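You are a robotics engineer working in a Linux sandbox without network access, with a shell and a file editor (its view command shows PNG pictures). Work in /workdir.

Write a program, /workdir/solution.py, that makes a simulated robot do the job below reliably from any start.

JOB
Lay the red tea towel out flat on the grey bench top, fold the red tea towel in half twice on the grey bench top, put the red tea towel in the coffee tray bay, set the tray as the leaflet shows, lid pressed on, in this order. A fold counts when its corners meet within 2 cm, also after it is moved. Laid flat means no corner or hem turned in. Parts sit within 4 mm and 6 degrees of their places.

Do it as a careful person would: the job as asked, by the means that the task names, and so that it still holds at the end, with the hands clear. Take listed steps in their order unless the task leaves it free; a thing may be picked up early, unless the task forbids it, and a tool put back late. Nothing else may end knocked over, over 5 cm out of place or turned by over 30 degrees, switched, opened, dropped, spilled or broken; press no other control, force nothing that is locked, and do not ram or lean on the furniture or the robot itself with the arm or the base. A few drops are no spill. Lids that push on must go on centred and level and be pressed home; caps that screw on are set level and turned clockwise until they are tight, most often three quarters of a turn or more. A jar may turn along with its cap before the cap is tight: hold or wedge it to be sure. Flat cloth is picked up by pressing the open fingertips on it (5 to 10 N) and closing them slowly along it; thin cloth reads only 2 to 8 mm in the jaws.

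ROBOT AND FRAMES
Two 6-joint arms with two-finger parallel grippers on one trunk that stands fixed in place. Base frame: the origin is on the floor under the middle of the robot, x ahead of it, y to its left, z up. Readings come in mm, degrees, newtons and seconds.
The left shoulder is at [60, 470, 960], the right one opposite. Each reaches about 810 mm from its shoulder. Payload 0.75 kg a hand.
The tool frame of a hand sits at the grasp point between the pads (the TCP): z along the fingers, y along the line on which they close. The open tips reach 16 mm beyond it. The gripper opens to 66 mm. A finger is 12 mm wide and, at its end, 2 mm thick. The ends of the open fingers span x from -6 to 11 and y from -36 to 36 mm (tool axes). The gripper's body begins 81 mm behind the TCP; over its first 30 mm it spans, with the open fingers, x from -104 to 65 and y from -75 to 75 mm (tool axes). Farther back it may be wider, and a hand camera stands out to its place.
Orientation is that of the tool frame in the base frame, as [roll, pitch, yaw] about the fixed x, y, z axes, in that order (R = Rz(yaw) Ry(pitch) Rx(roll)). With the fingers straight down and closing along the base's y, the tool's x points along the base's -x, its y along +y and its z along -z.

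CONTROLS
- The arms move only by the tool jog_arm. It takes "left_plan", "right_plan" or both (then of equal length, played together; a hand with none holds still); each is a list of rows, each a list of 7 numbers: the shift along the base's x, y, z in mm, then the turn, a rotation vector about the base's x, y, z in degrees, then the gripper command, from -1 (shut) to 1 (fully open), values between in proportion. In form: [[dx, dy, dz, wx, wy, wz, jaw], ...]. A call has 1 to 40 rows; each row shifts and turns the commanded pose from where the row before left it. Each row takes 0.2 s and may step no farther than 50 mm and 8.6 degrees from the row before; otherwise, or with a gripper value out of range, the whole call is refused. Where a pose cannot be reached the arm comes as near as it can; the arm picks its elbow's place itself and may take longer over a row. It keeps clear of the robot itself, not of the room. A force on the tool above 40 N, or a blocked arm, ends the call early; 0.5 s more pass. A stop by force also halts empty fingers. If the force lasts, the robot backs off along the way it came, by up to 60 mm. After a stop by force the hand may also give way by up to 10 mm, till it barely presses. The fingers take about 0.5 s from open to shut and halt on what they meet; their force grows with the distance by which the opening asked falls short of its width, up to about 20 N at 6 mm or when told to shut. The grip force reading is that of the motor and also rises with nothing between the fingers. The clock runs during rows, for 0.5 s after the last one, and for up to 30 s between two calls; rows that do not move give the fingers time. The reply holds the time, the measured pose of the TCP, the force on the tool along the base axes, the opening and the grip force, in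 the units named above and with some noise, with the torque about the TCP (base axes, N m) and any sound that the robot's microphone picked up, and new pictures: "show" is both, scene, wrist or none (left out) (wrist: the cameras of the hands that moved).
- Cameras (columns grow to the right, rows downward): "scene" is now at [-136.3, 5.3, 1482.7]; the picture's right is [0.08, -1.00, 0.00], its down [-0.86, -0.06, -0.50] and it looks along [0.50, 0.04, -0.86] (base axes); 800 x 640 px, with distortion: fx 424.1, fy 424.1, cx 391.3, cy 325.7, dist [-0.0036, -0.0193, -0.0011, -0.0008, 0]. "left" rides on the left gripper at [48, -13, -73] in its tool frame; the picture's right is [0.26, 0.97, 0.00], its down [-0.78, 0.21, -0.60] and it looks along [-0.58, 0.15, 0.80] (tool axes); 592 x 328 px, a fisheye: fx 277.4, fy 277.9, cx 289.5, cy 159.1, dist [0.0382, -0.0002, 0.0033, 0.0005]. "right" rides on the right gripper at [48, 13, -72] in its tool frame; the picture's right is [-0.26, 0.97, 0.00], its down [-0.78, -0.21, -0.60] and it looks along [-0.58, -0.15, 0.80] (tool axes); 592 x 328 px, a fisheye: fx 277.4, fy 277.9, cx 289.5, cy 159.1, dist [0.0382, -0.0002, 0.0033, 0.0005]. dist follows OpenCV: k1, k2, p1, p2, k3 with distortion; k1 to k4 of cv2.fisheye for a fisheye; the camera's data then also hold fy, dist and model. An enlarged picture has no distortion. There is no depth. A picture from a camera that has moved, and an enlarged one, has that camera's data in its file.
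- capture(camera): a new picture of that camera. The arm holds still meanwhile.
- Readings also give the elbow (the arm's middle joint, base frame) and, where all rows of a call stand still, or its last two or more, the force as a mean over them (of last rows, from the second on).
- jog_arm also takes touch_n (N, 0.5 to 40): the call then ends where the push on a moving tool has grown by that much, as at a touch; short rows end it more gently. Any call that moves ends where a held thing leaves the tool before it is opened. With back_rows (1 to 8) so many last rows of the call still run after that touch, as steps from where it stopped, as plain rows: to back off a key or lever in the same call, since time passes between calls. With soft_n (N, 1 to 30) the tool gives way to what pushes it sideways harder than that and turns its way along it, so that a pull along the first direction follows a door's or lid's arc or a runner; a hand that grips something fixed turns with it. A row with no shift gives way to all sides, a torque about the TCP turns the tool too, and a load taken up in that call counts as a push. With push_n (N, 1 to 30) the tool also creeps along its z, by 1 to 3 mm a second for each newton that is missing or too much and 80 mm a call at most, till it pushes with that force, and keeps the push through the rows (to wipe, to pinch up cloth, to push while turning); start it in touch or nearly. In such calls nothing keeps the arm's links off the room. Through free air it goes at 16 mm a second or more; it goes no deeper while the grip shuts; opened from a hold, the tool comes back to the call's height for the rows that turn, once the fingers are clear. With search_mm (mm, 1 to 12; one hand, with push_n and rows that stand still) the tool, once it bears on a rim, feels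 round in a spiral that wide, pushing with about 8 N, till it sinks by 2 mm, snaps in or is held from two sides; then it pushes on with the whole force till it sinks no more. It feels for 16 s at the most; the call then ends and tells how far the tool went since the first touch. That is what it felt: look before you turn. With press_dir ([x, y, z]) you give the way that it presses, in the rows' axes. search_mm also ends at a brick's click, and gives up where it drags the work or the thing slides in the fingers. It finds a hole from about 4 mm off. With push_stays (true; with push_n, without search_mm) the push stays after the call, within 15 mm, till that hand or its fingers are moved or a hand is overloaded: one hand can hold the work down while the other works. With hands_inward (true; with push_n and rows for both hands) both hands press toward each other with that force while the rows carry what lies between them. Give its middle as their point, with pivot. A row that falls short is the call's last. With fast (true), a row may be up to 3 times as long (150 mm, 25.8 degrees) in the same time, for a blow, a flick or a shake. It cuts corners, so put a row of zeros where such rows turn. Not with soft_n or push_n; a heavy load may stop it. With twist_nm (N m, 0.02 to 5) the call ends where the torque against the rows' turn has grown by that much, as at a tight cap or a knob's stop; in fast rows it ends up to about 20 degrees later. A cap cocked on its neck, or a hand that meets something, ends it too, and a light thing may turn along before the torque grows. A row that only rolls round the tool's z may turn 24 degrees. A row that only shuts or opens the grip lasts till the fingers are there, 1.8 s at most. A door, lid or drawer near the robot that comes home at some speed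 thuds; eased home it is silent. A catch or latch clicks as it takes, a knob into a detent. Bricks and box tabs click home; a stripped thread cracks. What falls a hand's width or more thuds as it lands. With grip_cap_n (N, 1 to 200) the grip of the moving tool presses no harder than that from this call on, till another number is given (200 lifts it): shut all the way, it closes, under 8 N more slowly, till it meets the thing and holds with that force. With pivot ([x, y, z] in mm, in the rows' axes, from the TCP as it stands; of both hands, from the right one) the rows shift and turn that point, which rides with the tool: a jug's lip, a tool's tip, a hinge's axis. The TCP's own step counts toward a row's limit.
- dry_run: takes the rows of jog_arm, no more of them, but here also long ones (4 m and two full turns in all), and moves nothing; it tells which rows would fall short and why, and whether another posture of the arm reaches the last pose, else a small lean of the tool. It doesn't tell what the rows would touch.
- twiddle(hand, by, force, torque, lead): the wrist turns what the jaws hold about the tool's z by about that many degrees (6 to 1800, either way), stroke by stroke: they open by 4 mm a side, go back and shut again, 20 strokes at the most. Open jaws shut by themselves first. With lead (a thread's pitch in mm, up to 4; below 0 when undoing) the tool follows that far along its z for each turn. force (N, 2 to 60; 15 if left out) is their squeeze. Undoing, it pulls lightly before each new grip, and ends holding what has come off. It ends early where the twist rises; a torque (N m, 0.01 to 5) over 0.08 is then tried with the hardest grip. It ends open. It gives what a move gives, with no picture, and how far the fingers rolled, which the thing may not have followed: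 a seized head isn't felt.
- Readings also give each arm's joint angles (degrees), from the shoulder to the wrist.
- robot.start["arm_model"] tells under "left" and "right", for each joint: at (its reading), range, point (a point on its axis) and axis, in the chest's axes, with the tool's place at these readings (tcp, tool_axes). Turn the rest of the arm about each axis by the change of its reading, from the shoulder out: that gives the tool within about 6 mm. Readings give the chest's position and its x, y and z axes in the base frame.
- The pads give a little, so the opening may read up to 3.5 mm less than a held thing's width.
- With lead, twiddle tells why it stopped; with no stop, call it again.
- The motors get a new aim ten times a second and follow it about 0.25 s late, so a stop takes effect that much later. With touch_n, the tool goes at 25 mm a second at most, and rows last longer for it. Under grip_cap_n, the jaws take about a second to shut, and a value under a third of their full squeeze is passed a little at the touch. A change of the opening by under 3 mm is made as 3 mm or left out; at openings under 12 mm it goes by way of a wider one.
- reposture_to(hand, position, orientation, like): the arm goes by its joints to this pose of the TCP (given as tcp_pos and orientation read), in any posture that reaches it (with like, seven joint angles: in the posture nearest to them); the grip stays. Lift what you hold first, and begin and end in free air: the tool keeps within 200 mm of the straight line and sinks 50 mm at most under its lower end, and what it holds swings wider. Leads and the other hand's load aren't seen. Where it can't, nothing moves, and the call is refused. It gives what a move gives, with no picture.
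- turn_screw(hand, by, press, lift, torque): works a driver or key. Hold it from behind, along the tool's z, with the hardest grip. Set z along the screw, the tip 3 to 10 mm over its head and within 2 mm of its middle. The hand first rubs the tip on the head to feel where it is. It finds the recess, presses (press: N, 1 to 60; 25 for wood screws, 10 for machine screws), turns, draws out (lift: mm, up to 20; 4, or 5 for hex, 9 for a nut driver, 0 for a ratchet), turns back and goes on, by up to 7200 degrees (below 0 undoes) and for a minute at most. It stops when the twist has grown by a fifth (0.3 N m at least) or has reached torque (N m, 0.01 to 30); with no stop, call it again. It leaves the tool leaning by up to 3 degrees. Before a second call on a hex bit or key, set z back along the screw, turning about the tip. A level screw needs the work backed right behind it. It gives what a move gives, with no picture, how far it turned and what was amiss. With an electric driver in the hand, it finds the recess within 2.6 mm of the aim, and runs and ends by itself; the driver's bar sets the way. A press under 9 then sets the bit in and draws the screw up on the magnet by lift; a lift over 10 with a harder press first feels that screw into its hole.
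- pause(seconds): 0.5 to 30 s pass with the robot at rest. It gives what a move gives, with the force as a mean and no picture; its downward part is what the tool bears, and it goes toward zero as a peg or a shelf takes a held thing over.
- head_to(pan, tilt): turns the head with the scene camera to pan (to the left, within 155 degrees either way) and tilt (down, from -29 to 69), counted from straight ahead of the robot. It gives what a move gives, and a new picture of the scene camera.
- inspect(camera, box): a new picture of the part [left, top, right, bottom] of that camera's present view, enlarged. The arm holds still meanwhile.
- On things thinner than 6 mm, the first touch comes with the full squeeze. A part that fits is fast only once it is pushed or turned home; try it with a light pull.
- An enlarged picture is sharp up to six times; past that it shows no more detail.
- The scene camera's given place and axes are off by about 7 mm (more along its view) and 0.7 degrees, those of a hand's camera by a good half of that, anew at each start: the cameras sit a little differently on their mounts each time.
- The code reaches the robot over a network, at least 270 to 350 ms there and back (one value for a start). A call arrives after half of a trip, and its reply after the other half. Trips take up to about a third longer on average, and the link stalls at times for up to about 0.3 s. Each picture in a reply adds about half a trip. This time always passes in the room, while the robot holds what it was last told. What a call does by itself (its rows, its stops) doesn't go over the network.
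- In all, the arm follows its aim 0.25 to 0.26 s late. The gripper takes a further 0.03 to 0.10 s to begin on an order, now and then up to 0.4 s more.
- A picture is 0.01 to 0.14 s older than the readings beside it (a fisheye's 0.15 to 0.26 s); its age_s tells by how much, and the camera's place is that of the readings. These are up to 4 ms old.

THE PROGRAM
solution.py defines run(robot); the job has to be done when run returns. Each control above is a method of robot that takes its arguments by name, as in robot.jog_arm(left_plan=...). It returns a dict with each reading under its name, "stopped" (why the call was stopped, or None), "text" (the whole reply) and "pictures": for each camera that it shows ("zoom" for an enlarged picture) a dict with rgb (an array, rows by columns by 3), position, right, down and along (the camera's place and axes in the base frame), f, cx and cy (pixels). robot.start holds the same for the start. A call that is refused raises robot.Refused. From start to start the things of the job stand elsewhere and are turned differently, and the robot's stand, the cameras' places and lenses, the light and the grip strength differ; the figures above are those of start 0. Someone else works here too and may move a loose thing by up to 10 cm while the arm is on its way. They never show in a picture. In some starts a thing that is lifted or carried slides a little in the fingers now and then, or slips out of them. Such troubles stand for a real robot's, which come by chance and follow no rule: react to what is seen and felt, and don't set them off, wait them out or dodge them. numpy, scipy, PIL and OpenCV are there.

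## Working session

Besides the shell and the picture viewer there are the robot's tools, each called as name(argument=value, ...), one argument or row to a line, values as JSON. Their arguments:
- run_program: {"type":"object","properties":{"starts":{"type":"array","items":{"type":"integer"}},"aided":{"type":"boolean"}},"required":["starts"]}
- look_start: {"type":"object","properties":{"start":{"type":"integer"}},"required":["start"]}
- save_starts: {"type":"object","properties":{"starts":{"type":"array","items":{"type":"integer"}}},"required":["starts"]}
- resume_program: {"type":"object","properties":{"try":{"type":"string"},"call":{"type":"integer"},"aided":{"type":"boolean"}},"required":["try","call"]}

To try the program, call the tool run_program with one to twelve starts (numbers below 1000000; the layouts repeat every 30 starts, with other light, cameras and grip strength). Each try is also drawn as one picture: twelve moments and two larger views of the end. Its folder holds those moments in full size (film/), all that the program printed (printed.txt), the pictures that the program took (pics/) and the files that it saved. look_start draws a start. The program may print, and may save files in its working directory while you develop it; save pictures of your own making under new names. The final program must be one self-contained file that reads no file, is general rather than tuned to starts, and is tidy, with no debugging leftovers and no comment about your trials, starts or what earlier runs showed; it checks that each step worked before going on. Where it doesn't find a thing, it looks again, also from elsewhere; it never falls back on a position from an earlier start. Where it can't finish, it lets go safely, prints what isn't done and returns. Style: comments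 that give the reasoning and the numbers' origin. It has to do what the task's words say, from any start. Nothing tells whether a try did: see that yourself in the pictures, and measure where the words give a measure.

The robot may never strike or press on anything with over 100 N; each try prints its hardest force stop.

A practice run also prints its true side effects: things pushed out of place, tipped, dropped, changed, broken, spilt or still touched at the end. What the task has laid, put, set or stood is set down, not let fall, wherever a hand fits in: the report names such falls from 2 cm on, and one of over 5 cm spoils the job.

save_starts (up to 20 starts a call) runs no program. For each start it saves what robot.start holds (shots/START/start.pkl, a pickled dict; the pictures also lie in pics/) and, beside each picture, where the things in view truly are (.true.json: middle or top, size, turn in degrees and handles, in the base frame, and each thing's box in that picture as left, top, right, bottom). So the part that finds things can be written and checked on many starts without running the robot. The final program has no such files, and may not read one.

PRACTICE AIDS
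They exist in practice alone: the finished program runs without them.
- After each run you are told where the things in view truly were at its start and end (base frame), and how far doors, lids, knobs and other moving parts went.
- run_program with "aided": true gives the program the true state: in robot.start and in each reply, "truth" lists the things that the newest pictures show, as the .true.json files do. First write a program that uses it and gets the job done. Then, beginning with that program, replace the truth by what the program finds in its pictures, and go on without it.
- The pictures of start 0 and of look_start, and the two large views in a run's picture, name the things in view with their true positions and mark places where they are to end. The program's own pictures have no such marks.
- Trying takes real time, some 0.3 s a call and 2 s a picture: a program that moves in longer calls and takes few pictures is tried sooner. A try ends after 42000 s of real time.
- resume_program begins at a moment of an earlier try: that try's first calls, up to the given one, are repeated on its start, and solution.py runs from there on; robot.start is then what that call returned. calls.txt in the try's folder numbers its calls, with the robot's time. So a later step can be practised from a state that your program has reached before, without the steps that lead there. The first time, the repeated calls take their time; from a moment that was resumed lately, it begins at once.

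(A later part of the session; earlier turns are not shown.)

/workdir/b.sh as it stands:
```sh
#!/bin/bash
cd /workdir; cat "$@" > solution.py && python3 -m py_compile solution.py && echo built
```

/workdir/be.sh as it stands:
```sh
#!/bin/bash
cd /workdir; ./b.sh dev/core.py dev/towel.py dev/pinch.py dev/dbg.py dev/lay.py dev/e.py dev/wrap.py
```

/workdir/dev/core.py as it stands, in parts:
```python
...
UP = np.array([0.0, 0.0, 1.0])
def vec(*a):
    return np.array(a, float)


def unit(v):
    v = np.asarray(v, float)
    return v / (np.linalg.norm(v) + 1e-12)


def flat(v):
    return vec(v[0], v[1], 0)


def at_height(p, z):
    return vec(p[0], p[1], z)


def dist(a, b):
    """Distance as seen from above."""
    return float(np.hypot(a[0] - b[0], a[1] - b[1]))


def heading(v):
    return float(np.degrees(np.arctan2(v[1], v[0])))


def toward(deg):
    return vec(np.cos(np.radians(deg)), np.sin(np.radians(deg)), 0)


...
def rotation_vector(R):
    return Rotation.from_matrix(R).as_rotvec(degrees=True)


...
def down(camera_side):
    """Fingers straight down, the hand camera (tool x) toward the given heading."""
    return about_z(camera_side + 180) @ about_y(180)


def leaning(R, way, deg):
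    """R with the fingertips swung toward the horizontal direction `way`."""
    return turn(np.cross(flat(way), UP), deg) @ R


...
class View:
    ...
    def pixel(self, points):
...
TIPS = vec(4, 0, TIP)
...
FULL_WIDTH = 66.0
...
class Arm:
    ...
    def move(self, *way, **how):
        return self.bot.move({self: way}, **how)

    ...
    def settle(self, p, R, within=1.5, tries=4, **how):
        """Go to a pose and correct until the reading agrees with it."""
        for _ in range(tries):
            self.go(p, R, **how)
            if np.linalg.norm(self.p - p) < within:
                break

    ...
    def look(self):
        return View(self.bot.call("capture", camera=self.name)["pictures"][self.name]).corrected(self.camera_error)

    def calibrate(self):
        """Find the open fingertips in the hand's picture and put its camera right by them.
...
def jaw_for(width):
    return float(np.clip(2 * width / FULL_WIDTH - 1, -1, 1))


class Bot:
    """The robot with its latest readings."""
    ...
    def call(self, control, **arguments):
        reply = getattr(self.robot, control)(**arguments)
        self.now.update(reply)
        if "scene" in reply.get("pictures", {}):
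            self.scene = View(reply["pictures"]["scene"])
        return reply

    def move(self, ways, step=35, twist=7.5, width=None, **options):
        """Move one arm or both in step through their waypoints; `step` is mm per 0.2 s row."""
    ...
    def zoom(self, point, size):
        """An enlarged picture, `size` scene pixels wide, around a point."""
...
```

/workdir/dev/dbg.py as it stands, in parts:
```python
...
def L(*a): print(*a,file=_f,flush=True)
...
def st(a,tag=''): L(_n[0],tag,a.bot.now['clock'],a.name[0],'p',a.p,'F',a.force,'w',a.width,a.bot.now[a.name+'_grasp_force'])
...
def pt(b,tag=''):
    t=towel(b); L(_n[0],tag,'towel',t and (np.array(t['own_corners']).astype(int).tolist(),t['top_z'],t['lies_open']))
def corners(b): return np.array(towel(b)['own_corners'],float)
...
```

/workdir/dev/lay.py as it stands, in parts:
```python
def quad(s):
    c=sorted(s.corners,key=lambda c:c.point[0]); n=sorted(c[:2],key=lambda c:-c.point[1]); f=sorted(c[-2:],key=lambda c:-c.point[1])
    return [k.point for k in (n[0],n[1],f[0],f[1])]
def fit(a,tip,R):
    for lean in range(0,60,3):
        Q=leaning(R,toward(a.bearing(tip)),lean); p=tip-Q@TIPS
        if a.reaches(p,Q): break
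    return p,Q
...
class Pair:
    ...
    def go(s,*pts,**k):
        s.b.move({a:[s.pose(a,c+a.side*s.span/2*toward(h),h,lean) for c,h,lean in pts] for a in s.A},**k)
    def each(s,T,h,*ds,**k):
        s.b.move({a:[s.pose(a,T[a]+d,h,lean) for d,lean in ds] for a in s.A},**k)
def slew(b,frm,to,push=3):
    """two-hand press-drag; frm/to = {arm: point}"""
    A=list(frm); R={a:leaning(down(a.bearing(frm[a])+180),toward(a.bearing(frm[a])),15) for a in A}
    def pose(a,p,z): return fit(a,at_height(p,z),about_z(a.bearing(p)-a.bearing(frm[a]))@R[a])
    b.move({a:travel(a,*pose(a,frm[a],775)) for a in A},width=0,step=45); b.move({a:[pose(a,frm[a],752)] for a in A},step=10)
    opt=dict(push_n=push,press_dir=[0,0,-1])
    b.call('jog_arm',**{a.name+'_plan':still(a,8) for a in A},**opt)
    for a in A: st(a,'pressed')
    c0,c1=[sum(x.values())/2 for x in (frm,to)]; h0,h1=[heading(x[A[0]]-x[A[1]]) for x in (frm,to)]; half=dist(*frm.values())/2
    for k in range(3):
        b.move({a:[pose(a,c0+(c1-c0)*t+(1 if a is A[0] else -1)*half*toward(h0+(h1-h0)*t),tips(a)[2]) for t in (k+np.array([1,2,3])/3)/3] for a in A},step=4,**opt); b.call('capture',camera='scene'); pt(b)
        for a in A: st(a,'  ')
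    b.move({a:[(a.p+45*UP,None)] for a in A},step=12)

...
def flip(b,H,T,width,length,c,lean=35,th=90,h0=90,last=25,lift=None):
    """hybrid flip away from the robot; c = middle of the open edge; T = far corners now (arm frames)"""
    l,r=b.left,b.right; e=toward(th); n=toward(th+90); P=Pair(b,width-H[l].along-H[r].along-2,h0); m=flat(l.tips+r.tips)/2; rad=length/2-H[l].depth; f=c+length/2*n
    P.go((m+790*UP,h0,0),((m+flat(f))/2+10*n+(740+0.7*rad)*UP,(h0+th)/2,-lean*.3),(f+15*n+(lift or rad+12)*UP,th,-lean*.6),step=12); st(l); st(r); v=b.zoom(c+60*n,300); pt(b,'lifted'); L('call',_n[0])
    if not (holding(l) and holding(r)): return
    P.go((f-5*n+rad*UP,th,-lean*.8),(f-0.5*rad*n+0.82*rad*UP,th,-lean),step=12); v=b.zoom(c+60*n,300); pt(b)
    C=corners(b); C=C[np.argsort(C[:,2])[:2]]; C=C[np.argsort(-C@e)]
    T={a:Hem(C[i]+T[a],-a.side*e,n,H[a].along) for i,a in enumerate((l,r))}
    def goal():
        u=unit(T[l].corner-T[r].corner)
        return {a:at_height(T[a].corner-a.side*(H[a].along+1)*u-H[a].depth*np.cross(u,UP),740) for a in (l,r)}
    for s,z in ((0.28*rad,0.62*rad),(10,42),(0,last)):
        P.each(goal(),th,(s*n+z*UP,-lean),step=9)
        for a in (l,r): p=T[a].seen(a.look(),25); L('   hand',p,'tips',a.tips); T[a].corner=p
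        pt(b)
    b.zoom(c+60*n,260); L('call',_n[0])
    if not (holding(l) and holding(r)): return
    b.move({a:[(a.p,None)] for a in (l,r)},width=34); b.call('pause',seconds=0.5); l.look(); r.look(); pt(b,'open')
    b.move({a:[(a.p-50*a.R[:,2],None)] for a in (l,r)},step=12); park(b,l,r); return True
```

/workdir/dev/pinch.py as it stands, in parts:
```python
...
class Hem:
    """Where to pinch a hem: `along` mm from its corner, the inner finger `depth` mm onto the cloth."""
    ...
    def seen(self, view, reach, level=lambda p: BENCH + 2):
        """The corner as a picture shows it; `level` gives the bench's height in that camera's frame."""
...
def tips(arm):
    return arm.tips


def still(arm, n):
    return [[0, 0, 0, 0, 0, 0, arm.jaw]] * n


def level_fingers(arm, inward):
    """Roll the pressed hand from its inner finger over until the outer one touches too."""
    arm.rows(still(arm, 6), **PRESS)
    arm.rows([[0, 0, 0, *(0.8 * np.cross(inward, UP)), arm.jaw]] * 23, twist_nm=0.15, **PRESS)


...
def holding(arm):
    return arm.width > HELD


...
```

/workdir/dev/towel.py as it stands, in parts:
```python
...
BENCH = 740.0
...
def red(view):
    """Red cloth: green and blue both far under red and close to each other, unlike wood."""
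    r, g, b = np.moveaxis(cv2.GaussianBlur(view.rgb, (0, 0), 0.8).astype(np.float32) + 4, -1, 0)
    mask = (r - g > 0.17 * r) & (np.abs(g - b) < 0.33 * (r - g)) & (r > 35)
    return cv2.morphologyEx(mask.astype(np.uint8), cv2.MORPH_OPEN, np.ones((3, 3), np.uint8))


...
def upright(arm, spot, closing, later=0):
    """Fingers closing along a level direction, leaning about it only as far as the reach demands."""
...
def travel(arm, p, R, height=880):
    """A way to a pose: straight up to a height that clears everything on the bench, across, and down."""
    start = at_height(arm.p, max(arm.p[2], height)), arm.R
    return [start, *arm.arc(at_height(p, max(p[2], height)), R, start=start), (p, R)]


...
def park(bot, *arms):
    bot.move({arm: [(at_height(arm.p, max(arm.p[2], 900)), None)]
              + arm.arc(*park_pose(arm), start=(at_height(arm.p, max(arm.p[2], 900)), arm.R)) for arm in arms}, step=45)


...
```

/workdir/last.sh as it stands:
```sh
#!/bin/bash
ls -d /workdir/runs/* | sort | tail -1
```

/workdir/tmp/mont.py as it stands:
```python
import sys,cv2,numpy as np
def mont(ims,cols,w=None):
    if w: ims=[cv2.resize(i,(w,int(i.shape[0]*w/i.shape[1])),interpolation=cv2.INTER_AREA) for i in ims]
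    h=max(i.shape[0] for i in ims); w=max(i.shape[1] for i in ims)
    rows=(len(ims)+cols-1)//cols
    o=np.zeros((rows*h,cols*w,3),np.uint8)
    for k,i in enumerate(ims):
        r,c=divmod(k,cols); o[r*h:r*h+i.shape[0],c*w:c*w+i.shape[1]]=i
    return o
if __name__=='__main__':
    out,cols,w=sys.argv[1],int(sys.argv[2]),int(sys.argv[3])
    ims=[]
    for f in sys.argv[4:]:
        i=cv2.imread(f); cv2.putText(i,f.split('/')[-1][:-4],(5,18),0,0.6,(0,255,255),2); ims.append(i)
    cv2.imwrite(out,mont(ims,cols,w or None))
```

View /workdir/tmp/m.png

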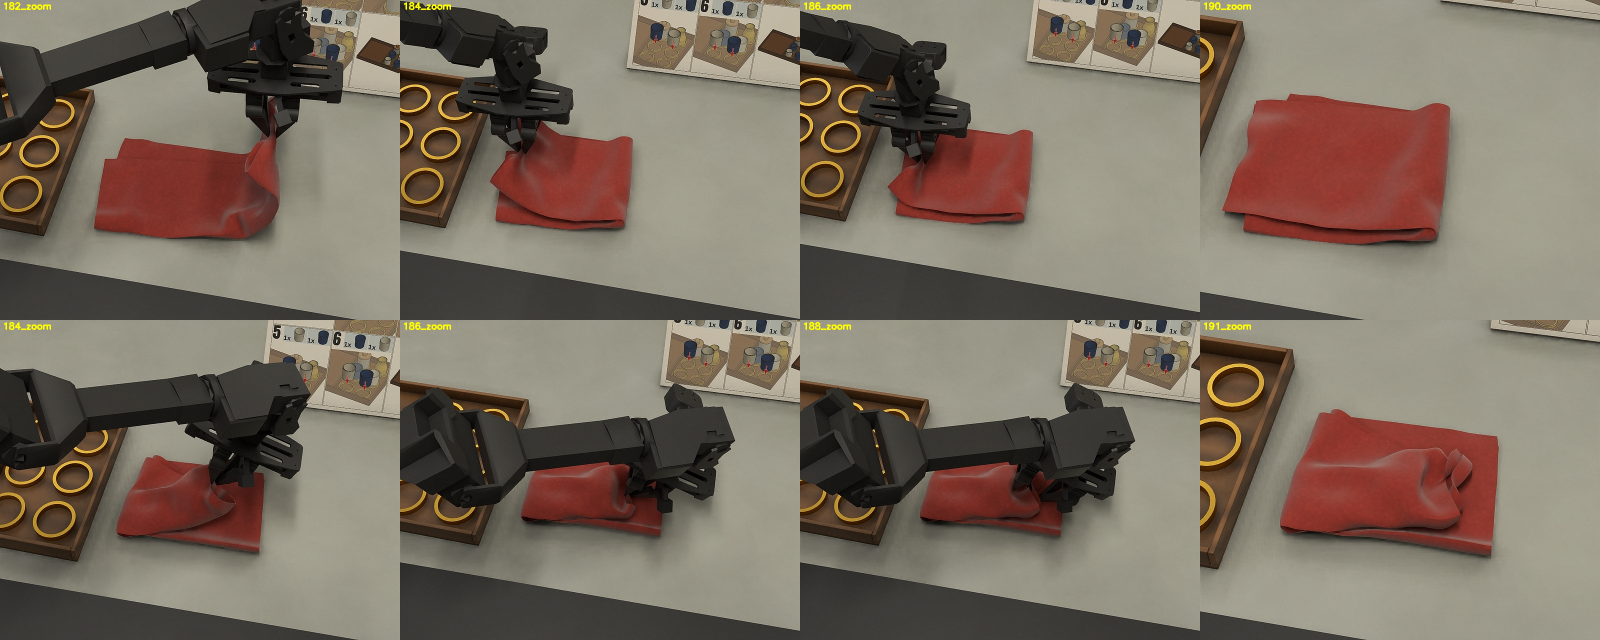

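```bash
cd /workdir
cat >> dev/lay.py <<'E'
def pinch2(bot,hems,Rs=None,push=6):
    Rs = dict(Rs) if Rs else {arm: upright(arm, hem.spot, hem.inward) for arm, hem in hems.items()}
    def over(arm, height, tilt=0):
        R = leaning(Rs[arm], hems[arm].inward, tilt)
        return at_height(hems[arm].spot, height) - R @ TIPS, R
    bot.move({arm: travel(arm, *over(arm, BENCH + 40, -9)) for arm in hems}, width=FULL_WIDTH, step=45)
    shifts, touch, slope = {}, {}, {}
    for arm, hem in hems.items():
        ok=arm.calibrate(); L('   calibrated',ok,arm.camera_error)
        shifts[arm] = hem.seen(arm.look(), 30) - hem.corner; L('   coarse',shifts[arm])
        hem.corner = hem.corner + shifts[arm]
    for arm, hem in hems.items():
        arm.move(over(arm, BENCH + 25, -9), over(arm, BENCH + 12, -9), step=12, width=hem.width + 6)
        level_fingers(arm, hem.inward); L('   level %.1f'%(rotation_vector(arm.R@Rs[arm].T)@np.cross(hem.inward,UP)),tips(arm))
        Rs[arm], touch[arm] = arm.R, tips(arm)[2]
        slope[arm] = arm.R[2, 1] * flat(arm.R[:, 1])
        arm.move((arm.p + 20 * UP, None), over(arm, touch[arm] + 14), step=12, width=hem.width)
    for arm, hem in hems.items():
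        centre = tips(arm); c0=hem.corner
        hem.corner = hem.seen(arm.look(), 25, lambda p: touch[arm] + (p - centre) @ slope[arm]); L('   fine',hem.corner-c0)
        arm.settle(*over(arm, touch[arm] + 6), step=8); L('   off aim',arm.p-over(arm,touch[arm]+6)[0])
    L('call',_n[0]); plans={}
    for arm, hem in hems.items():
        widths = np.append(np.linspace(arm.width, 12, 7), [0, 0, 0])
        plans[arm.name+'_plan']=still(arm, 8) + [[*(less / 2 * hem.inward), *(0.07 * np.cross(hem.inward, UP)), jaw_for(width)] for less, width in zip(-np.diff(widths), widths[1:])]
        arm.jaw=-1
    bot.call('jog_arm',**{k:np.array(v).tolist() for k,v in plans.items()},push_n=push,press_dir=[0,0,-1])
    for arm in hems: st(arm,'closed'); arm.look()
    bot.move({arm:[(arm.p+30*UP,None)] for arm in hems},step=8)
    for arm in hems: st(arm,'raised'); arm.look()
    return shifts if all(map(holding,hems)) else None
E
sed -i 's/half=dist(\*frm.values())\/2/half=dist(*frm.values())\/2+3/' dev/lay.py
cat > dev/e.py <<'E'
def run(robot):
    b=Bot(robot); l,r=b.left,b.right; b.call('capture',camera='scene')
    s=look(b,'start'); nl,nr,fl,fr=quad(s)
    a,z=(nl+fl)/2,(nr+fr)/2; u=unit(a-z); th=35; c=vec(350,-15,742); d=dist(a,z)
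    slew(b,{l:a-40*u,r:z+40*u},{l:c+(d-40)*toward(th),r:c+40*toward(th)}); park(b,l,r); s=look(b,'turned'); L('call',_n[0])
    k=sorted(s.corners,key=lambda k:k.point@toward(th))[:2]; nl,nr=[q.point for q in sorted(k,key=lambda k:-k.point@toward(th+90))]
    u=toward(heading(nl-nr)-90)
    H={l:Hem(nl,nr-nl,u,24,32),r:Hem(nr,nl-nr,u,22,36)}
    Rs={a:leaning(down(heading(-H[a].leg)),H[a].leg,30) for a in (l,r)}
    sh=pinch2(b,H,Rs); b.zoom(vec(400,0,760),260); pt(b); L('held',sh and list(sh.values())); L('call',_n[0])
    if sh is None: return
    if not flip(b,H,{l:vec(0,0,0),r:vec(0,0,0)},dist(nl,nr)-4,392,vec(480,0,740),lean=20,h0=heading(nl-nr),lift=225): return
    b.zoom(vec(400,0,740),200); s=look(b,'folded'); L('call',_n[0])
E
python3 - <<'E'
s=open('dev/lay.py').read()
s=s.replace("C=corners(b); C=C[np.argsort(C[:,2])[:2]]; C=C[np.argsort(-C@e)]","C=corners(b); C=C[np.argsort(C[:,2])[:2]]; C=C[np.argsort(-C@e)]\n    if width<200: C=np.array([C.mean(0)+width*e,C.mean(0)])")
open('dev/lay.py','w').write(s)
E
./be.sh
```

```text
built
```

resume_program(
  try="runs/057_start2",
  call=165,
  aided=true,
)

```text
start 2: the program ran to its end; ended at 433 s after 63 calls; force stops 0; side effects: none; picture: runs/059_start2/film.png
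truly, at the start (base frame, mm): red tea towel middle [332.0, 327.0, 761.0], its own corners [[353.0, 397.0, 743.0], [428.0, 305.0, 763.0], [341.0, 194.0, 741.0], [248.0, 415.0, 741.0]], 26% lying open; grey bench top top [575.0, 10.0, 740.0], turned -90.0 degrees; coffee tray bay top [395.0, -17.0, 745.0], turned -90.0 degrees; espresso cup middle [280.0, -345.0, 777.0], turned -94.0 degrees; espresso cup middle [364.0, -351.0, 777.0], turned -94.0 degrees; espresso cup middle [275.0, -429.0, 777.0], turned -94.0 degrees; espresso cup middle [345.0, -438.0, 777.0], turned 4.0 degrees; sugar pot middle [448.0, -356.0, 779.0], turned -94.0 degrees; milk flask middle [535.0, -395.0, 786.0], turned 73.0 degrees; sugar pot lid middle [455.0, -427.0, 762.0], turned 178.0 degrees; coffee tray middle [395.0, -100.0, 755.0], turned -90.0 degrees; crockery board middle [397.0, -395.0, 744.0], turned -94.0 degrees; leaflet middle [705.0, -180.0, 873.0], turned -90.0 degrees
truly, at the end (base frame, mm): red tea towel middle [396.0, 9.0, 746.0], its own corners [[495.0, -35.0, 743.0], [415.0, -54.0, 762.0], [406.0, -55.0, 753.0], [496.0, -35.0, 741.0]], 23% lying open; grey bench top top [575.0, 10.0, 740.0], turned -90.0 degrees; coffee tray bay top [394.0, 513.0, 745.0], turned -91.0 degrees; espresso cup middle [280.0, -345.0, 777.0], turned -94.0 degrees; espresso cup middle [364.0, -351.0, 777.0], turned -94.0 degrees; espresso cup middle [275.0, -429.0, 777.0], turned -94.0 degrees; espresso cup middle [345.0, -438.0, 777.0], turned 4.0 degrees; sugar pot middle [448.0, -356.0, 779.0], turned -94.0 degrees; milk flask middle [535.0, -395.0, 786.0], turned 73.0 degrees; sugar pot lid middle [455.0, -427.0, 762.0], turned 178.0 degrees; coffee tray middle [392.0, 430.0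, 755.0], turned -91.0 degrees; crockery board middle [397.0, -395.0, 744.0], turned -94.0 degrees
```

```bash
cd /workdir; d=$(./last.sh); cat $d/log.txt | grep -v '^[0-9]*    '; python3 tmp/mont.py tmp/m.png 4 400 $(ls $d/pics/*zoom.png | tail -7) $(ls $d/pics/*right.png | head -5 | tail -3) $(ls $d/pics/*left.png | head -5 | tail -2)
```

```text
2 start towel ([[500, 154, 742], [513, -224, 753], [520, -228, 741], [498, 155, 741]], 753.0, 0.51)
  area 61 [([496, 162], 94, 3), ([347, 157], 89, 1), ([371, -251], 89, 3), ([521, -239], 88, 7)]
5 pressed 327.1 l p [431.5 120.5 762.1] F [-3.6  2.3  6.1] w 0.0 21.1
5 pressed 327.1 r p [ 447.  -203.6  759.6] F [-5.  -3.3  6.9] w 0.0 21.2
7  towel ([[576, 170, 742], [482, -197, 753], [488, -203, 741], [575, 172, 741]], 753.0, 0.52)
9  towel ([[654, 171, 743], [440, -141, 753], [444, -149, 741], [653, 172, 741]], 753.0, 0.51)
11  towel ([[711, 159, 743], [407, -68, 753], [407, -78, 741], [710, 161, 741]], 753.0, 0.51)
14 turned towel ([[710, 162, 743], [406, -70, 753], [406, -80, 741], [709, 164, 741]], 753.0, 0.52)
  area 60 [([620, 283], 89, 4), ([306, 32], 89, 1), ([398, -83], 89, 5), ([713, 169], 92, 4)]
call 14
   calibrated True [-2.6  1.2 -9.  -0.  -0.1 -0.1]
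   coarse [ 6.4 -6.4  0. ]
   calibrated True [-2.8  2.4  1.5 -0.1 -0.2  0.3]
   coarse [ 9.4 -5.3  0. ]
   STOP 22 stopped in row 15 (left hand): the torque grew by the amount asked; the commanded pose is now the me
   level 1.1 [343.1   9.7 748. ]
   STOP 26 stopped in row 14 (right hand): the torque grew by the amount asked; the commanded pose is now the m
   level 2.5 [414.7 -57.  737.7]
   fine [-7.6  1.6  0. ]
   off aim [-0.1  0.1  0.4]
   fine [0. 0. 0.]
   off aim [ 0.3  0.3 -0.7]
call 34
35 closed 391.9 l p [342.9  22.  763.8] F [-1.8  0.5  8.1] w 3.1 5.3
36 closed 391.9 r p [426.9 -50.7 751. ] F [-8.4 -4.6  9. ] w 3.8 7.1
38 raised 394.7 l p [342.7  30.8 776.3] F [ 2.  -6.4 -3.3] w 3.1 4.5
39 raised 394.7 r p [422.5 -53.5 769.1] F [ 5.5  5.9 -3.7] w 3.5 7.4
41  towel ([[697, 162, 743], [422, -47, 779], [430, -57, 772], [697, 163, 741]], 779.0, 0.47)
held [array([ 6.4, -6.4,  0. ]), array([ 9.4, -5.3,  0. ])]
call 41
42  401.9 l p [270.8  55.  978.1] F [-0.1 -1.3 -2.8] w 2.8 3.8
42  401.9 r p [272.1 -52.9 982.8] F [ 3.2  4.6 -0.1] w 3.5 6.4
43 lifted towel ([[496, -35, 743], [275, -47, 991], [274, -61, 983], [497, -34, 741]], 991.0, 0.29)
call 43
45  towel ([[495, -35, 743], [377, -46, 902], [374, -59, 893], [496, -35, 741]], 902.0, 0.25)
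   hand [473.5  98.9   0. ] tips [418.3  82.9 842.3]
   hand [483.5 -46.    0. ] tips [412.7 -10.3 842.5]
48  towel ([[495, -35, 743], [424, -9, 868], [421, -22, 860], [496, -35, 741]], 868.0, 0.23)
   hand [473.5  95.9   0. ] tips [434.4  73.1 781.7]
   hand [480.5 -52.    0. ] tips [436.4 -25.6 781.7]
51  towel ([[495, -35, 743], [448, -24, 808], [445, -37, 800], [496, -35, 741]], 808.0, 0.23)
   hand [471.5  96.9   0. ] tips [441.6  67.8 765.2]
   hand [483.5 -55.    0. ] tips [443.2 -30.2 764.7]
54  towel ([[495, -36, 743], [455, -28, 791], [452, -42, 783], [496, -35, 741]], 791.0, 0.23)
call 55
59 open towel ([[495, -35, 743], [459, -35, 797], [448, -42, 792], [496, -35, 741]], 797.0, 0.23)
63 folded towel ([[495, -35, 743], [415, -54, 762], [406, -55, 753], [496, -35, 741]], 768.0, 0.23)
  area 26 [([456, 110], 88, 4), ([293, 65], 91, 2), ([335, -87], 82, 6), ([496, -38], 89, 6)]
call 63
```

View /workdir/tmp/m.png

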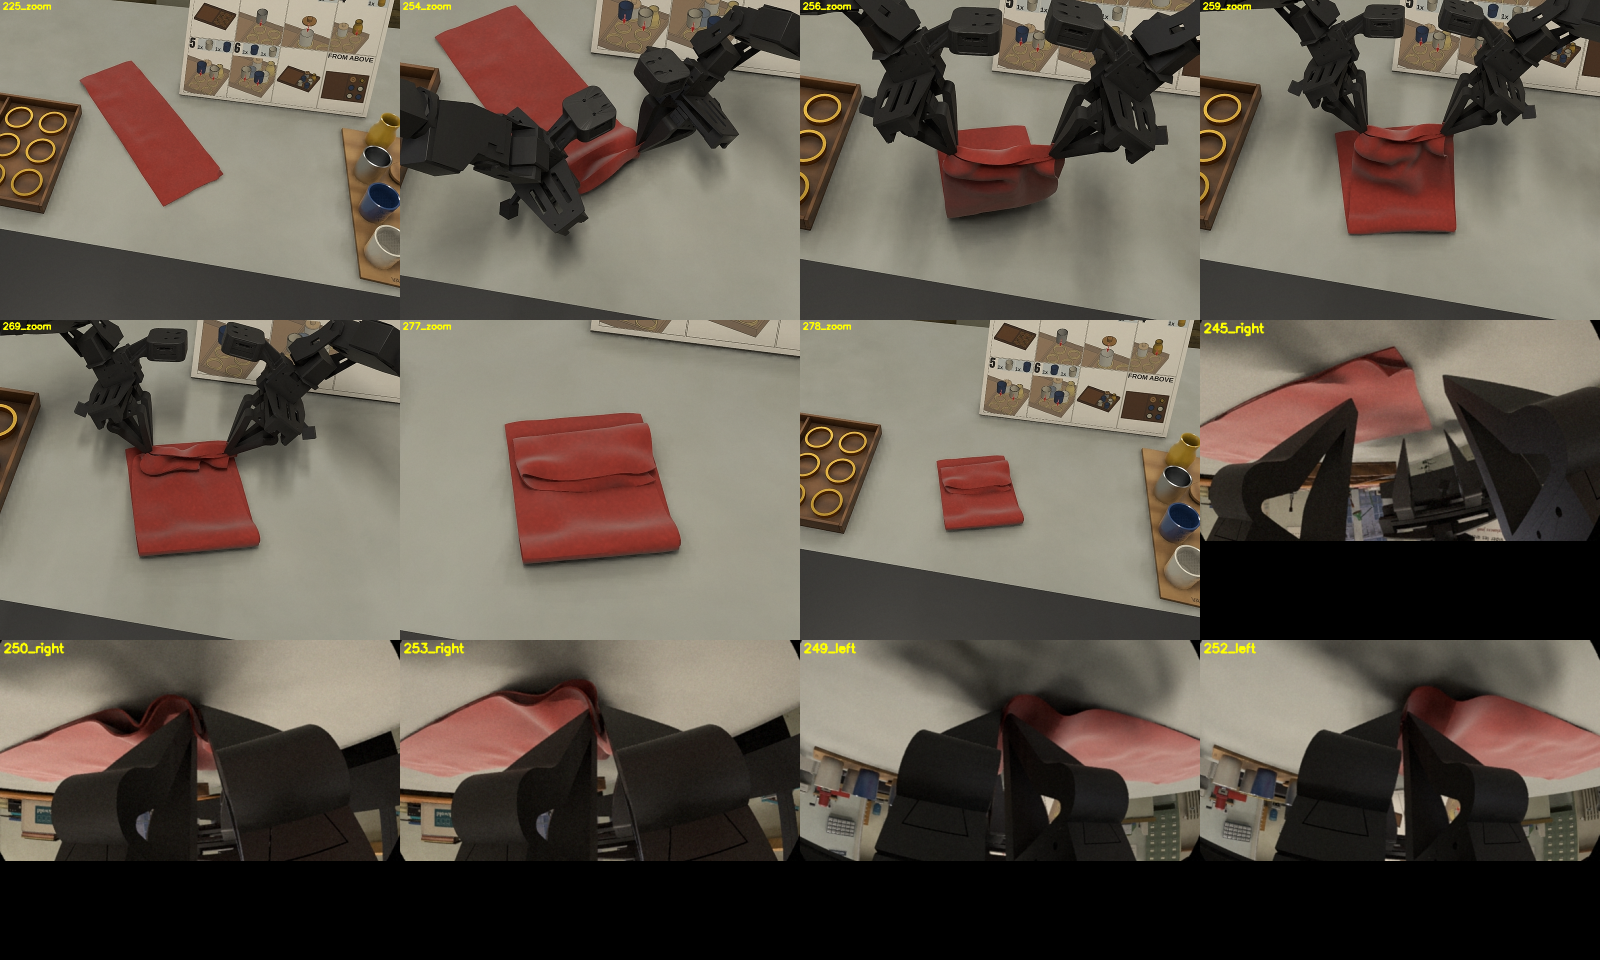

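```bash
cd /workdir
cat >> dev/lay.py <<'E'
def votes_of(view):
    cloth=red(view); light=view.rgb.max(2); bare=(light>0.4*np.percentile(light,90))&(cloth==0)
    return cloth.astype(np.float32)-cv2.erode(bare.astype(np.uint8),np.ones((3,3),np.uint8))
def plan(view,votes,centre,u,na,nb):
    a,b=np.mgrid[-na:na+1,-nb:nb+1]; uv=view.pixel(at_height(centre,BENCH+2)+a[...,None]*u+b[...,None]*np.cross(UP,u)).astype(np.float32)
    return cv2.remap(votes,uv[...,0],uv[...,1],cv2.INTER_LINEAR)
def find_end(view,centre,h,width,reach=60,swing=24):
    """middle and outward heading of a free end"""
    votes=votes_of(view); w=int(width/2); a,b=np.mgrid[-55:56,-w-10:w+11]
    out=np.maximum(a,abs(b)-width/2); T=(np.where(abs(out)<10,-np.sign(out),0)).astype(np.float32); best=(-1e9,)
    for t in np.arange(-swing,swing+.1,1):
        u=toward(h+t); _,s,_,(j,i)=cv2.minMaxLoc(cv2.matchTemplate(plan(view,votes,centre,u,55+reach,w+10+reach),T,cv2.TM_CCORR))
        if s>best[0]: best=(s,centre+(i-reach)*u+(j-reach)*np.cross(UP,u),h+t)
    L('   end %.2f'%(best[0]/abs(T).sum()),best[1],best[2]); return best[1:]
def crease(view,end,h,width,half):
    u=toward(h); M=plan(view,votes_of(view),end-half*u,u,60,int(width/2)); n=M.shape[1]
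    return [half+60-int(np.argmin(M[:,k].sum(1).cumsum())) for k in (slice(n-45,n-15),slice(15,45))]
def flip2(b,H,sh,width,length,F,hf,hold,lean,h0,g=0,last=25):
    l,r=b.left,b.right; u=toward(hf); P=Pair(b,width-H[l].along-H[r].along-4,h0); m=flat(l.tips+r.tips)/2; half=length/2; rad=half-hold; th=hf+90; shift=(sh[l]+sh[r])/2
    P.go((m+790*UP,h0,0),((m+flat(F))/2+(740+0.7*rad)*UP,(h0+th)/2,-lean*.3),(F+(rad+67)*UP,th,-lean*.6),(F+(rad-5)*UP,th,-lean*.8),step=14); st(l); st(r); v=b.zoom(F+half/2*u,300); pt(b,'apex'); L('call',_n[0])
    if not (holding(l) and holding(r)): return
    end,h=find_end(v,F+half*u-shift,hf,width); u=toward(h); e=toward(h+90); th=h+90; L('   B',crease(v,end,h,width,half),'half',half)
    for k,z in enumerate((0.75*rad,0.5*rad,62)):
        P.go((end+shift+(g*(k+1)/3-hold-z)*u+z*UP,th,-lean),step=10); v=b.zoom(F+half/2*u,260); L(z,'   B',crease(v,end,h,width,half),l.tips,r.tips); pt(b)
    T={a:Hem(end+sh[a]+a.side*width/2*e,-a.side*e,-u,H[a].along) for a in (l,r)}
    for s,z in ((22,40),(6,last)):
        for a in (l,r): p=T[a].seen(a.look(),25); L('   hand',p-T[a].corner,'tips',a.tips); T[a].corner=p
        P.each({a:at_height(T[a].corner-a.side*(H[a].along+2)*e-hold*u,740) for a in (l,r)},th,(-s*u+z*UP,-lean),step=9); v=b.zoom(F+half/2*u,220); L(z,'   B',crease(v,end,h,width,half)); pt(b)
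    L('call',_n[0]); l.look(); r.look()
    if not (holding(l) and holding(r)): return
    b.move({a:[(a.p,None)] for a in (l,r)},width=34); b.call('pause',seconds=0.5); pt(b,'open')
    b.move({a:[(a.p-50*a.R[:,2],None)] for a in (l,r)},step=12); park(b,l,r); v=b.zoom(F+half/2*u,200); L('   B',crease(v,end,h,width,half)); return True
E
cat > dev/e.py <<'E'
def run(robot):
    b=Bot(robot); l,r=b.left,b.right; b.call('capture',camera='scene')
    for a in (l,r): a.jaw=-1
    l.camera_error=vec(-2.8,1.6,-9.5,0,-.1,-.1); r.camera_error=vec(-2.8,2.4,1.5,-.1,-.2,.3)
    H={l:Hem(UP,UP,UP,24),r:Hem(UP,UP,UP,22)}; sh={l:vec(0,-5,0),r:vec(9,-5,0)}
    if not flip2(b,H,sh,147,400,vec(280,-10,740),0,28,20,128): return
    s=look(b,'folded'); L('call',_n[0])
E
./be.sh
```

```text
built
```

resume_program(
  try="runs/059_start2",
  call=206,
  aided=true,
)

```text
start 2: the program ran to its end; ended at 431 s after 25 calls; force stops 0; side effects: none; picture: runs/060_start2/film.png
truly, at the start (base frame, mm): red tea towel middle [332.0, 327.0, 761.0], its own corners [[353.0, 397.0, 743.0], [428.0, 305.0, 763.0], [341.0, 194.0, 741.0], [248.0, 415.0, 741.0]], 26% lying open; grey bench top top [575.0, 10.0, 740.0], turned -90.0 degrees; coffee tray bay top [395.0, -17.0, 745.0], turned -90.0 degrees; espresso cup middle [280.0, -345.0, 777.0], turned -94.0 degrees; espresso cup middle [364.0, -351.0, 777.0], turned -94.0 degrees; espresso cup middle [275.0, -429.0, 777.0], turned -94.0 degrees; espresso cup middle [345.0, -438.0, 777.0], turned 4.0 degrees; sugar pot middle [448.0, -356.0, 779.0], turned -94.0 degrees; milk flask middle [535.0, -395.0, 786.0], turned 73.0 degrees; sugar pot lid middle [455.0, -427.0, 762.0], turned 178.0 degrees; coffee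 tray middle [395.0, -100.0, 755.0], turned -90.0 degrees; crockery board middle [397.0, -395.0, 744.0], turned -94.0 degrees; leaflet middle [705.0, -180.0, 873.0], turned -90.0 degrees
truly, at the end (base frame, mm): red tea towel middle [397.0, -7.0, 745.0], its own corners [[496.0, -46.0, 743.0], [514.0, -38.0, 742.0], [491.0, -49.0, 761.0], [497.0, -45.0, 741.0]], 27% lying open; grey bench top top [575.0, 10.0, 740.0], turned -90.0 degrees; coffee tray bay top [394.0, 513.0, 745.0], turned -91.0 degrees; espresso cup middle [280.0, -345.0, 777.0], turned -94.0 degrees; espresso cup middle [364.0, -351.0, 777.0], turned -94.0 degrees; espresso cup middle [275.0, -429.0, 777.0], turned -94.0 degrees; espresso cup middle [345.0, -438.0, 777.0], turned 4.0 degrees; sugar pot middle [448.0, -356.0, 779.0], turned -94.0 degrees; milk flask middle [535.0, -395.0, 786.0], turned 73.0 degrees; sugar pot lid middle [455.0, -427.0, 762.0], turned 178.0 degrees; coffee tray middle [392.0, 430.0, 755.0], turned -91.0 degrees; crockery board middle [397.0, -395.0, 744.0], turned -94.0 degrees
```

```bash
cd /workdir; d=$(./last.sh); cat $d/log.txt; python3 tmp/mont.py tmp/m.png 4 400 $(ls $d/pics/*zoom.png | head -7) $(ls $d/pics/*right.png | tail -1)
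```

```text
2  403.0 l p [283.6  47.6 922.6] F [-0.2 -1.1  1.9] w 2.8 4.0
2  403.0 r p [284.6 -65.8 928.9] F [0.3 1.  2.9] w 3.5 6.6
3 apex towel ([[496, -46, 743], [289, -59, 938], [287, -72, 930], [497, -45, 741]], 938.0, 0.28)
call 3
   end 0.63 [476.2  23.5 740. ] 17.0
   B [187.0, 191.0] half 200.0
129.0    B [187.0, 192.0] [316.5  18.6 869.3] [346.9 -74.3 868.5]
5  towel ([[496, -46, 743], [356, -71, 897], [356, -84, 887], [497, -45, 741]], 897.0, 0.25)
86.0    B [187.0, 188.0] [359.1  31.5 825.7] [384.5 -61.  826.6]
7  towel ([[496, -46, 743], [394, -58, 854], [395, -70, 845], [497, -45, 741]], 854.0, 0.25)
62    B [188.0, 188.0] [380.3  37.9 803. ] [409.1 -53.4 802.4]
9  towel ([[496, -46, 743], [419, -51, 830], [419, -63, 821], [497, -45, 741]], 830.0, 0.25)
   hand [4.9 4.6 0. ] tips [380.3  37.9 803. ]
   hand [-13.4  -4.1   0. ] tips [409.1 -53.4 802.4]
40    B [187.0, 188.0]
13  towel ([[496, -46, 743], [447, -44, 808], [448, -57, 799], [497, -45, 741]], 808.0, 0.25)
   hand [-2.2  0.4  0. ] tips [419.8  53.6 780.3]
   hand [0.7 1.2 0. ] tips [437.9 -46.8 780.2]
25    B [187.0, 188.0]
17  towel ([[496, -46, 743], [463, -41, 793], [464, -53, 783], [497, -45, 741]], 793.0, 0.25)
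call 17
21 open towel ([[496, -46, 743], [489, -25, 789], [477, -34, 785], [497, -45, 741]], 789.0, 0.25)
   B [187.0, 188.0]
25 folded towel ([[496, -46, 743], [514, -38, 742], [491, -49, 761], [497, -45, 741]], 768.0, 0.27)
  area 32 [([448, 97], 106, 0), ([277, 43], 94, 3), ([320, -105], 90, 5), ([523, -36], 91, 9)]
call 25
```

View /workdir/tmp/m.png

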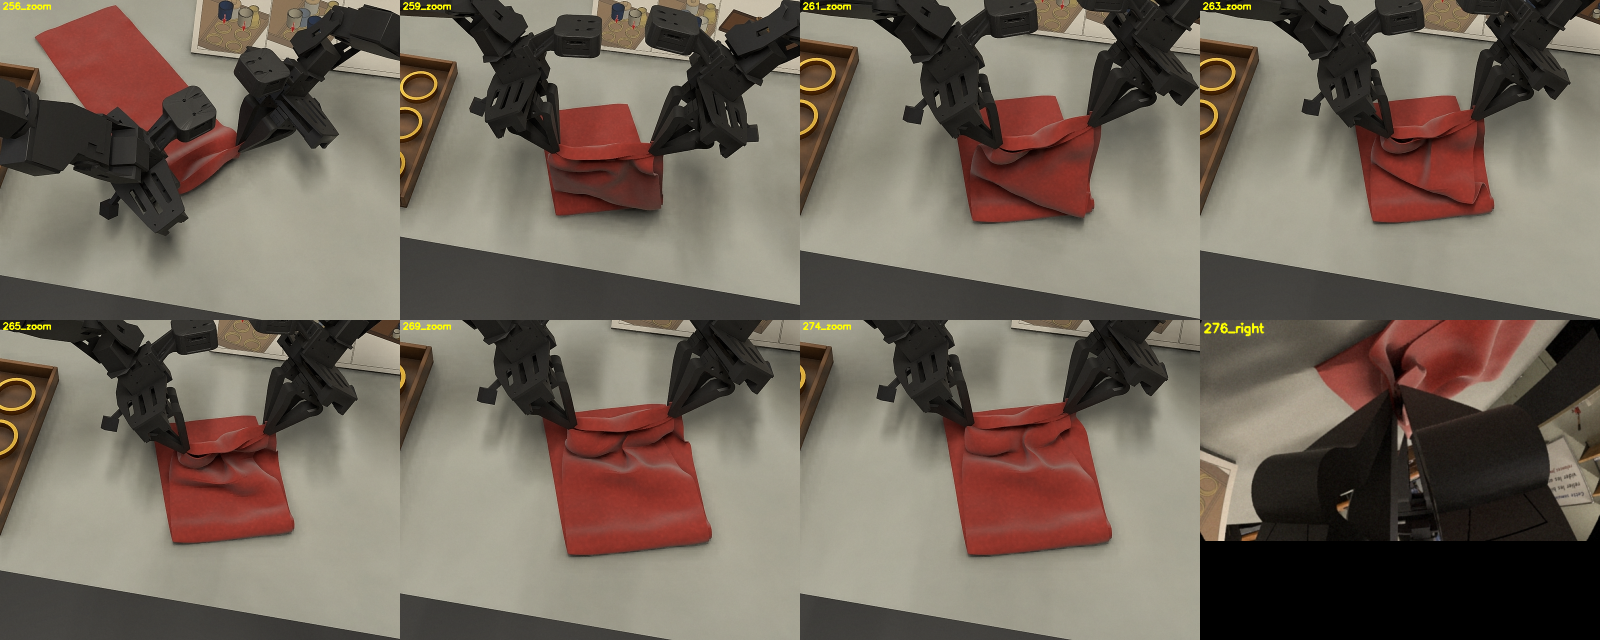

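```bash
cd /workdir; d=$(./last.sh); python3 tmp/mont.py tmp/m.png 2 700 $(ls $d/pics/*zoom.png | tail -3 | head -2)
```

```text
(no output)
```

View /workdir/tmp/m.png

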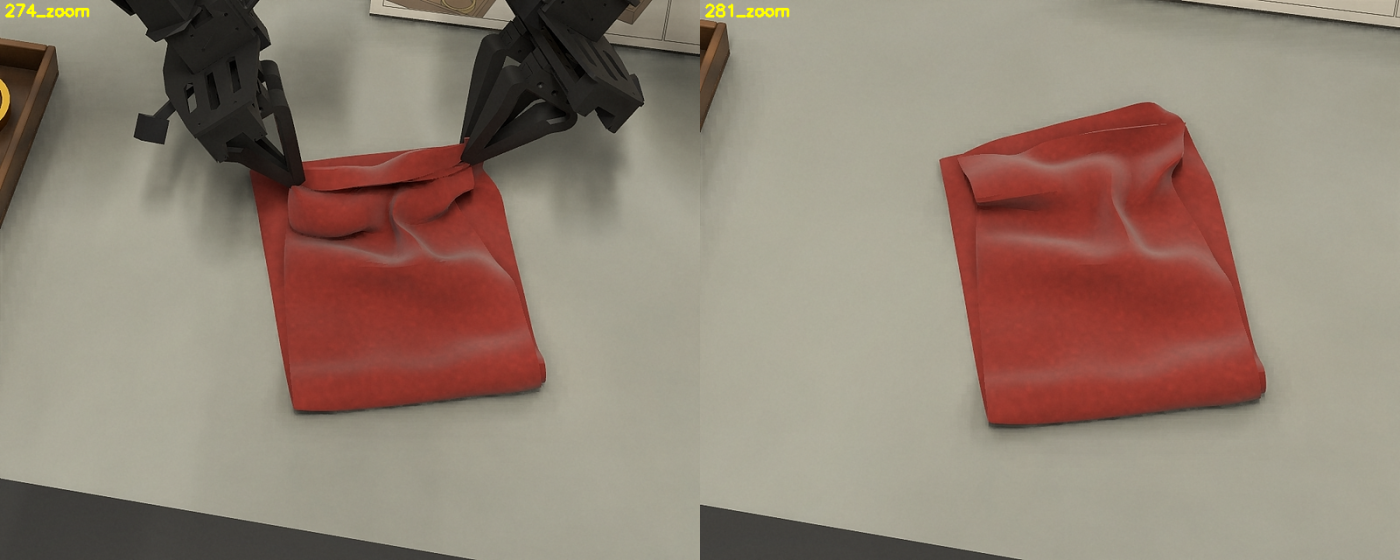

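```bash
cd /workdir; python3 - <<'E'
s=open('dev/lay.py').read()
i=s.index('def flip2(')
s=s[:i]+'''def flip2(b,H,sh,width,length,F,hf,hold,lean,loop,last=24,span=None):
    l,r=b.left,b.right; A=(l,r); u=toward(hf); P=Pair(b,span or dist(l.tips,r.tips)); h0=P.h0; m=flat(l.tips+r.tips)/2; half=length/2; rad=half-hold; th=hf+90; shift=(sh[l]+sh[r])/2; L('span',P.span,h0)
    P.go((m+790*UP,h0,0),((m+flat(F))/2+(740+0.7*rad)*UP,(h0+th)/2,-lean*.3),(F+(rad+67)*UP,th,-lean*.6),(F-25*u+(rad+12)*UP,th,-lean*.8),(F-28*u+(rad-22)*UP,th,-lean*.8),step=14); st(l); st(r); v=b.zoom(F+half/2*u,300); pt(b,'apex'); L('call',_n[0])
    if not (holding(l) and holding(r)): return
    end,h=find_end(v,F+half*u-shift,hf,width); u=toward(h); e=toward(h+90); th=h+90; L('   B',crease(v,end,h,width,half),'want',half-loop)
    z=0.55*rad; mid=end+shift+(H[r].along-H[l].along)/2*e; g=vec(-5,-5)
    at=lambda g:{a:mid+a.side*P.span/2*e+(g[i]-hold)*u for i,a in enumerate(A)}
    P.each(at(g),th,(-0.85*rad*u+0.8*rad*UP,-lean),step=12)
    for k in range(4):
        P.each(at(g),th,(-z*u+z*UP,-lean),step=9); v=b.zoom(F+half/2*u,240); B=np.array(crease(v,end,h,width,half)); L('   g',g,'B',B,l.tips,r.tips); pt(b)
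        over=B-(half-loop)
        if over.max()<2.5: break
        g=g+np.clip(1.4*over,0,18)
    P.each(at(g),th,(-52*u+55*UP,-lean),step=9)
    T={a:Hem(end+sh[a]+a.side*width/2*e,-a.side*e,-u,H[a].along) for a in (l,r)}
    for s,z in ((24,38),(9,last)):
        for a in (l,r): p=T[a].seen(a.look(),25); L('   hand',p-T[a].corner,'tips',a.tips); T[a].corner=p
        extra=(width-H[l].along-H[r].along-P.span)/2
        P.each({a:at_height(T[a].corner-a.side*(H[a].along+extra)*e-hold*u,740) for a in (l,r)},th,(-s*u+z*UP,-lean),step=9); v=b.zoom(F+half/2*u,220); L(z,'   B',crease(v,end,h,width,half)); pt(b)
    L('call',_n[0]); l.look(); r.look()
    if not (holding(l) and holding(r)): return
    b.move({a:[(a.p,None)] for a in (l,r)},width=16); b.call('pause',seconds=0.5); pt(b,'open')
    b.move({a:[fit(a,a.tips+d,a.R) for d in (25*u-6*UP,55*u-8*UP,60*u+30*UP)] for a in (l,r)},step=8); pt(b); park(b,l,r); v=b.zoom(F+half/2*u,200); L('   B',crease(v,end,h,width,half)); return True
'''
open('dev/lay.py','w').write(s)
E
sed -i 's/0,28,20,128)/0,28,22,5)/' dev/e.py; ./be.sh
```

```text
built
```

resume_program(
  try="runs/059_start2",
  call=206,
  aided=true,
)

```text
start 2: the program ran to its end; ended at 438 s after 29 calls; force stops 0; side effects: none; picture: runs/061_start2/film.png
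truly, at the start (base frame, mm): red tea towel middle [332.0, 327.0, 761.0], its own corners [[353.0, 397.0, 743.0], [428.0, 305.0, 763.0], [341.0, 194.0, 741.0], [248.0, 415.0, 741.0]], 26% lying open; grey bench top top [575.0, 10.0, 740.0], turned -90.0 degrees; coffee tray bay top [395.0, -17.0, 745.0], turned -90.0 degrees; espresso cup middle [280.0, -345.0, 777.0], turned -94.0 degrees; espresso cup middle [364.0, -351.0, 777.0], turned -94.0 degrees; espresso cup middle [275.0, -429.0, 777.0], turned -94.0 degrees; espresso cup middle [345.0, -438.0, 777.0], turned 4.0 degrees; sugar pot middle [448.0, -356.0, 779.0], turned -94.0 degrees; milk flask middle [535.0, -395.0, 786.0], turned 73.0 degrees; sugar pot lid middle [455.0, -427.0, 762.0], turned 178.0 degrees; coffee tray middle [395.0, -100.0, 755.0], turned -90.0 degrees; crockery board middle [397.0, -395.0, 744.0], turned -94.0 degrees; leaflet middle [705.0, -180.0, 873.0], turned -90.0 degrees
truly, at the end (base frame, mm): red tea towel middle [387.0, -10.0, 745.0], its own corners [[489.0, -51.0, 743.0], [500.0, -51.0, 743.0], [485.0, -57.0, 748.0], [490.0, -51.0, 741.0]], 27% lying open; grey bench top top [575.0, 10.0, 740.0], turned -90.0 degrees; coffee tray bay top [394.0, 513.0, 745.0], turned -91.0 degrees; espresso cup middle [280.0, -345.0, 777.0], turned -94.0 degrees; espresso cup middle [364.0, -351.0, 777.0], turned -94.0 degrees; espresso cup middle [275.0, -429.0, 777.0], turned -94.0 degrees; espresso cup middle [345.0, -438.0, 777.0], turned 4.0 degrees; sugar pot middle [448.0, -356.0, 779.0], turned -94.0 degrees; milk flask middle [535.0, -395.0, 786.0], turned 73.0 degrees; sugar pot lid middle [455.0, -427.0, 762.0], turned 178.0 degrees; coffee tray middle [392.0, 430.0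, 755.0], turned -91.0 degrees; crockery board middle [397.0, -395.0, 744.0], turned -94.0 degrees
```

```bash
cd /workdir; d=$(./last.sh); cat $d/log.txt; python3 tmp/mont.py tmp/m.png 3 500 $(ls $d/pics/*zoom.png | tail -7 | head -6)
```

```text
span 105.96835929614777 134.14886016174955
2  403.8 l p [255.4  50.3 908. ] F [ 0.7 -2.8  2.3] w 2.8 4.0
2  403.8 r p [256.4 -68.4 913.7] F [0.6 2.3 2.6] w 3.5 6.6
3 apex towel ([[489, -51, 743], [262, -62, 922], [258, -75, 913], [490, -51, 741]], 922.0, 0.31)
call 3
   end 0.70 [472.6  19.  740. ] 14.0
   B [190.0, 217.0] want 195.0
   g [-5. -5.] B [189. 201.] [341.9  34.3 833.2] [366.9 -70.  835.2]
6  towel ([[489, -51, 743], [378, -67, 862], [376, -80, 853], [490, -51, 741]], 862.0, 0.26)
   g [-5.   3.4] B [190. 200.] [339.9  33.8 832.9] [374.3 -67.1 834.6]
8  towel ([[489, -51, 743], [385, -64, 862], [383, -77, 852], [490, -51, 741]], 862.0, 0.26)
   g [-5.  10.4] B [190. 200.] [340.8  32.8 835.6] [381.5 -64.4 834.3]
10  towel ([[489, -51, 743], [392, -62, 861], [391, -74, 852], [490, -51, 741]], 861.0, 0.26)
   g [-5.  17.4] B [190. 200.] [341.5  34.2 834.1] [385.6 -63.2 834.6]
12  towel ([[489, -51, 743], [397, -60, 861], [395, -73, 852], [490, -51, 741]], 861.0, 0.26)
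   hand [4.1 4.1 0. ] tips [383.3  43.3 797.6]
   hand [-12.6  -3.1   0. ] tips [434.8 -49.3 795.6]
38    B [189.0, 193.0]
17  towel ([[489, -51, 743], [442, -54, 804], [440, -67, 794], [490, -51, 741]], 804.0, 0.26)
   hand [-1.  -0.2  0. ] tips [411.4  52.4 778.4]
   hand [-0.7 -1.2  0. ] tips [432.3 -55.6 776.6]
24    B [189.0, 193.0]
21  towel ([[489, -51, 743], [455, -48, 793], [453, -60, 784], [490, -51, 741]], 793.0, 0.26)
call 21
25 open towel ([[488, -51, 743], [462, -45, 792], [462, -56, 781], [489, -51, 741]], 792.0, 0.26)
26  towel ([[489, -51, 743], [500, -51, 743], [485, -57, 748], [490, -51, 741]], 764.0, 0.27)
   B [189.0, 193.0]
29 folded towel ([[489, -51, 743], [500, -51, 743], [485, -57, 748], [490, -51, 741]], 764.0, 0.27)
  area 31 [([453, 95], 105, 4), ([272, 47], 89, 3), ([305, -104], 86, 5), ([506, -54], 90, 9)]
call 29
```

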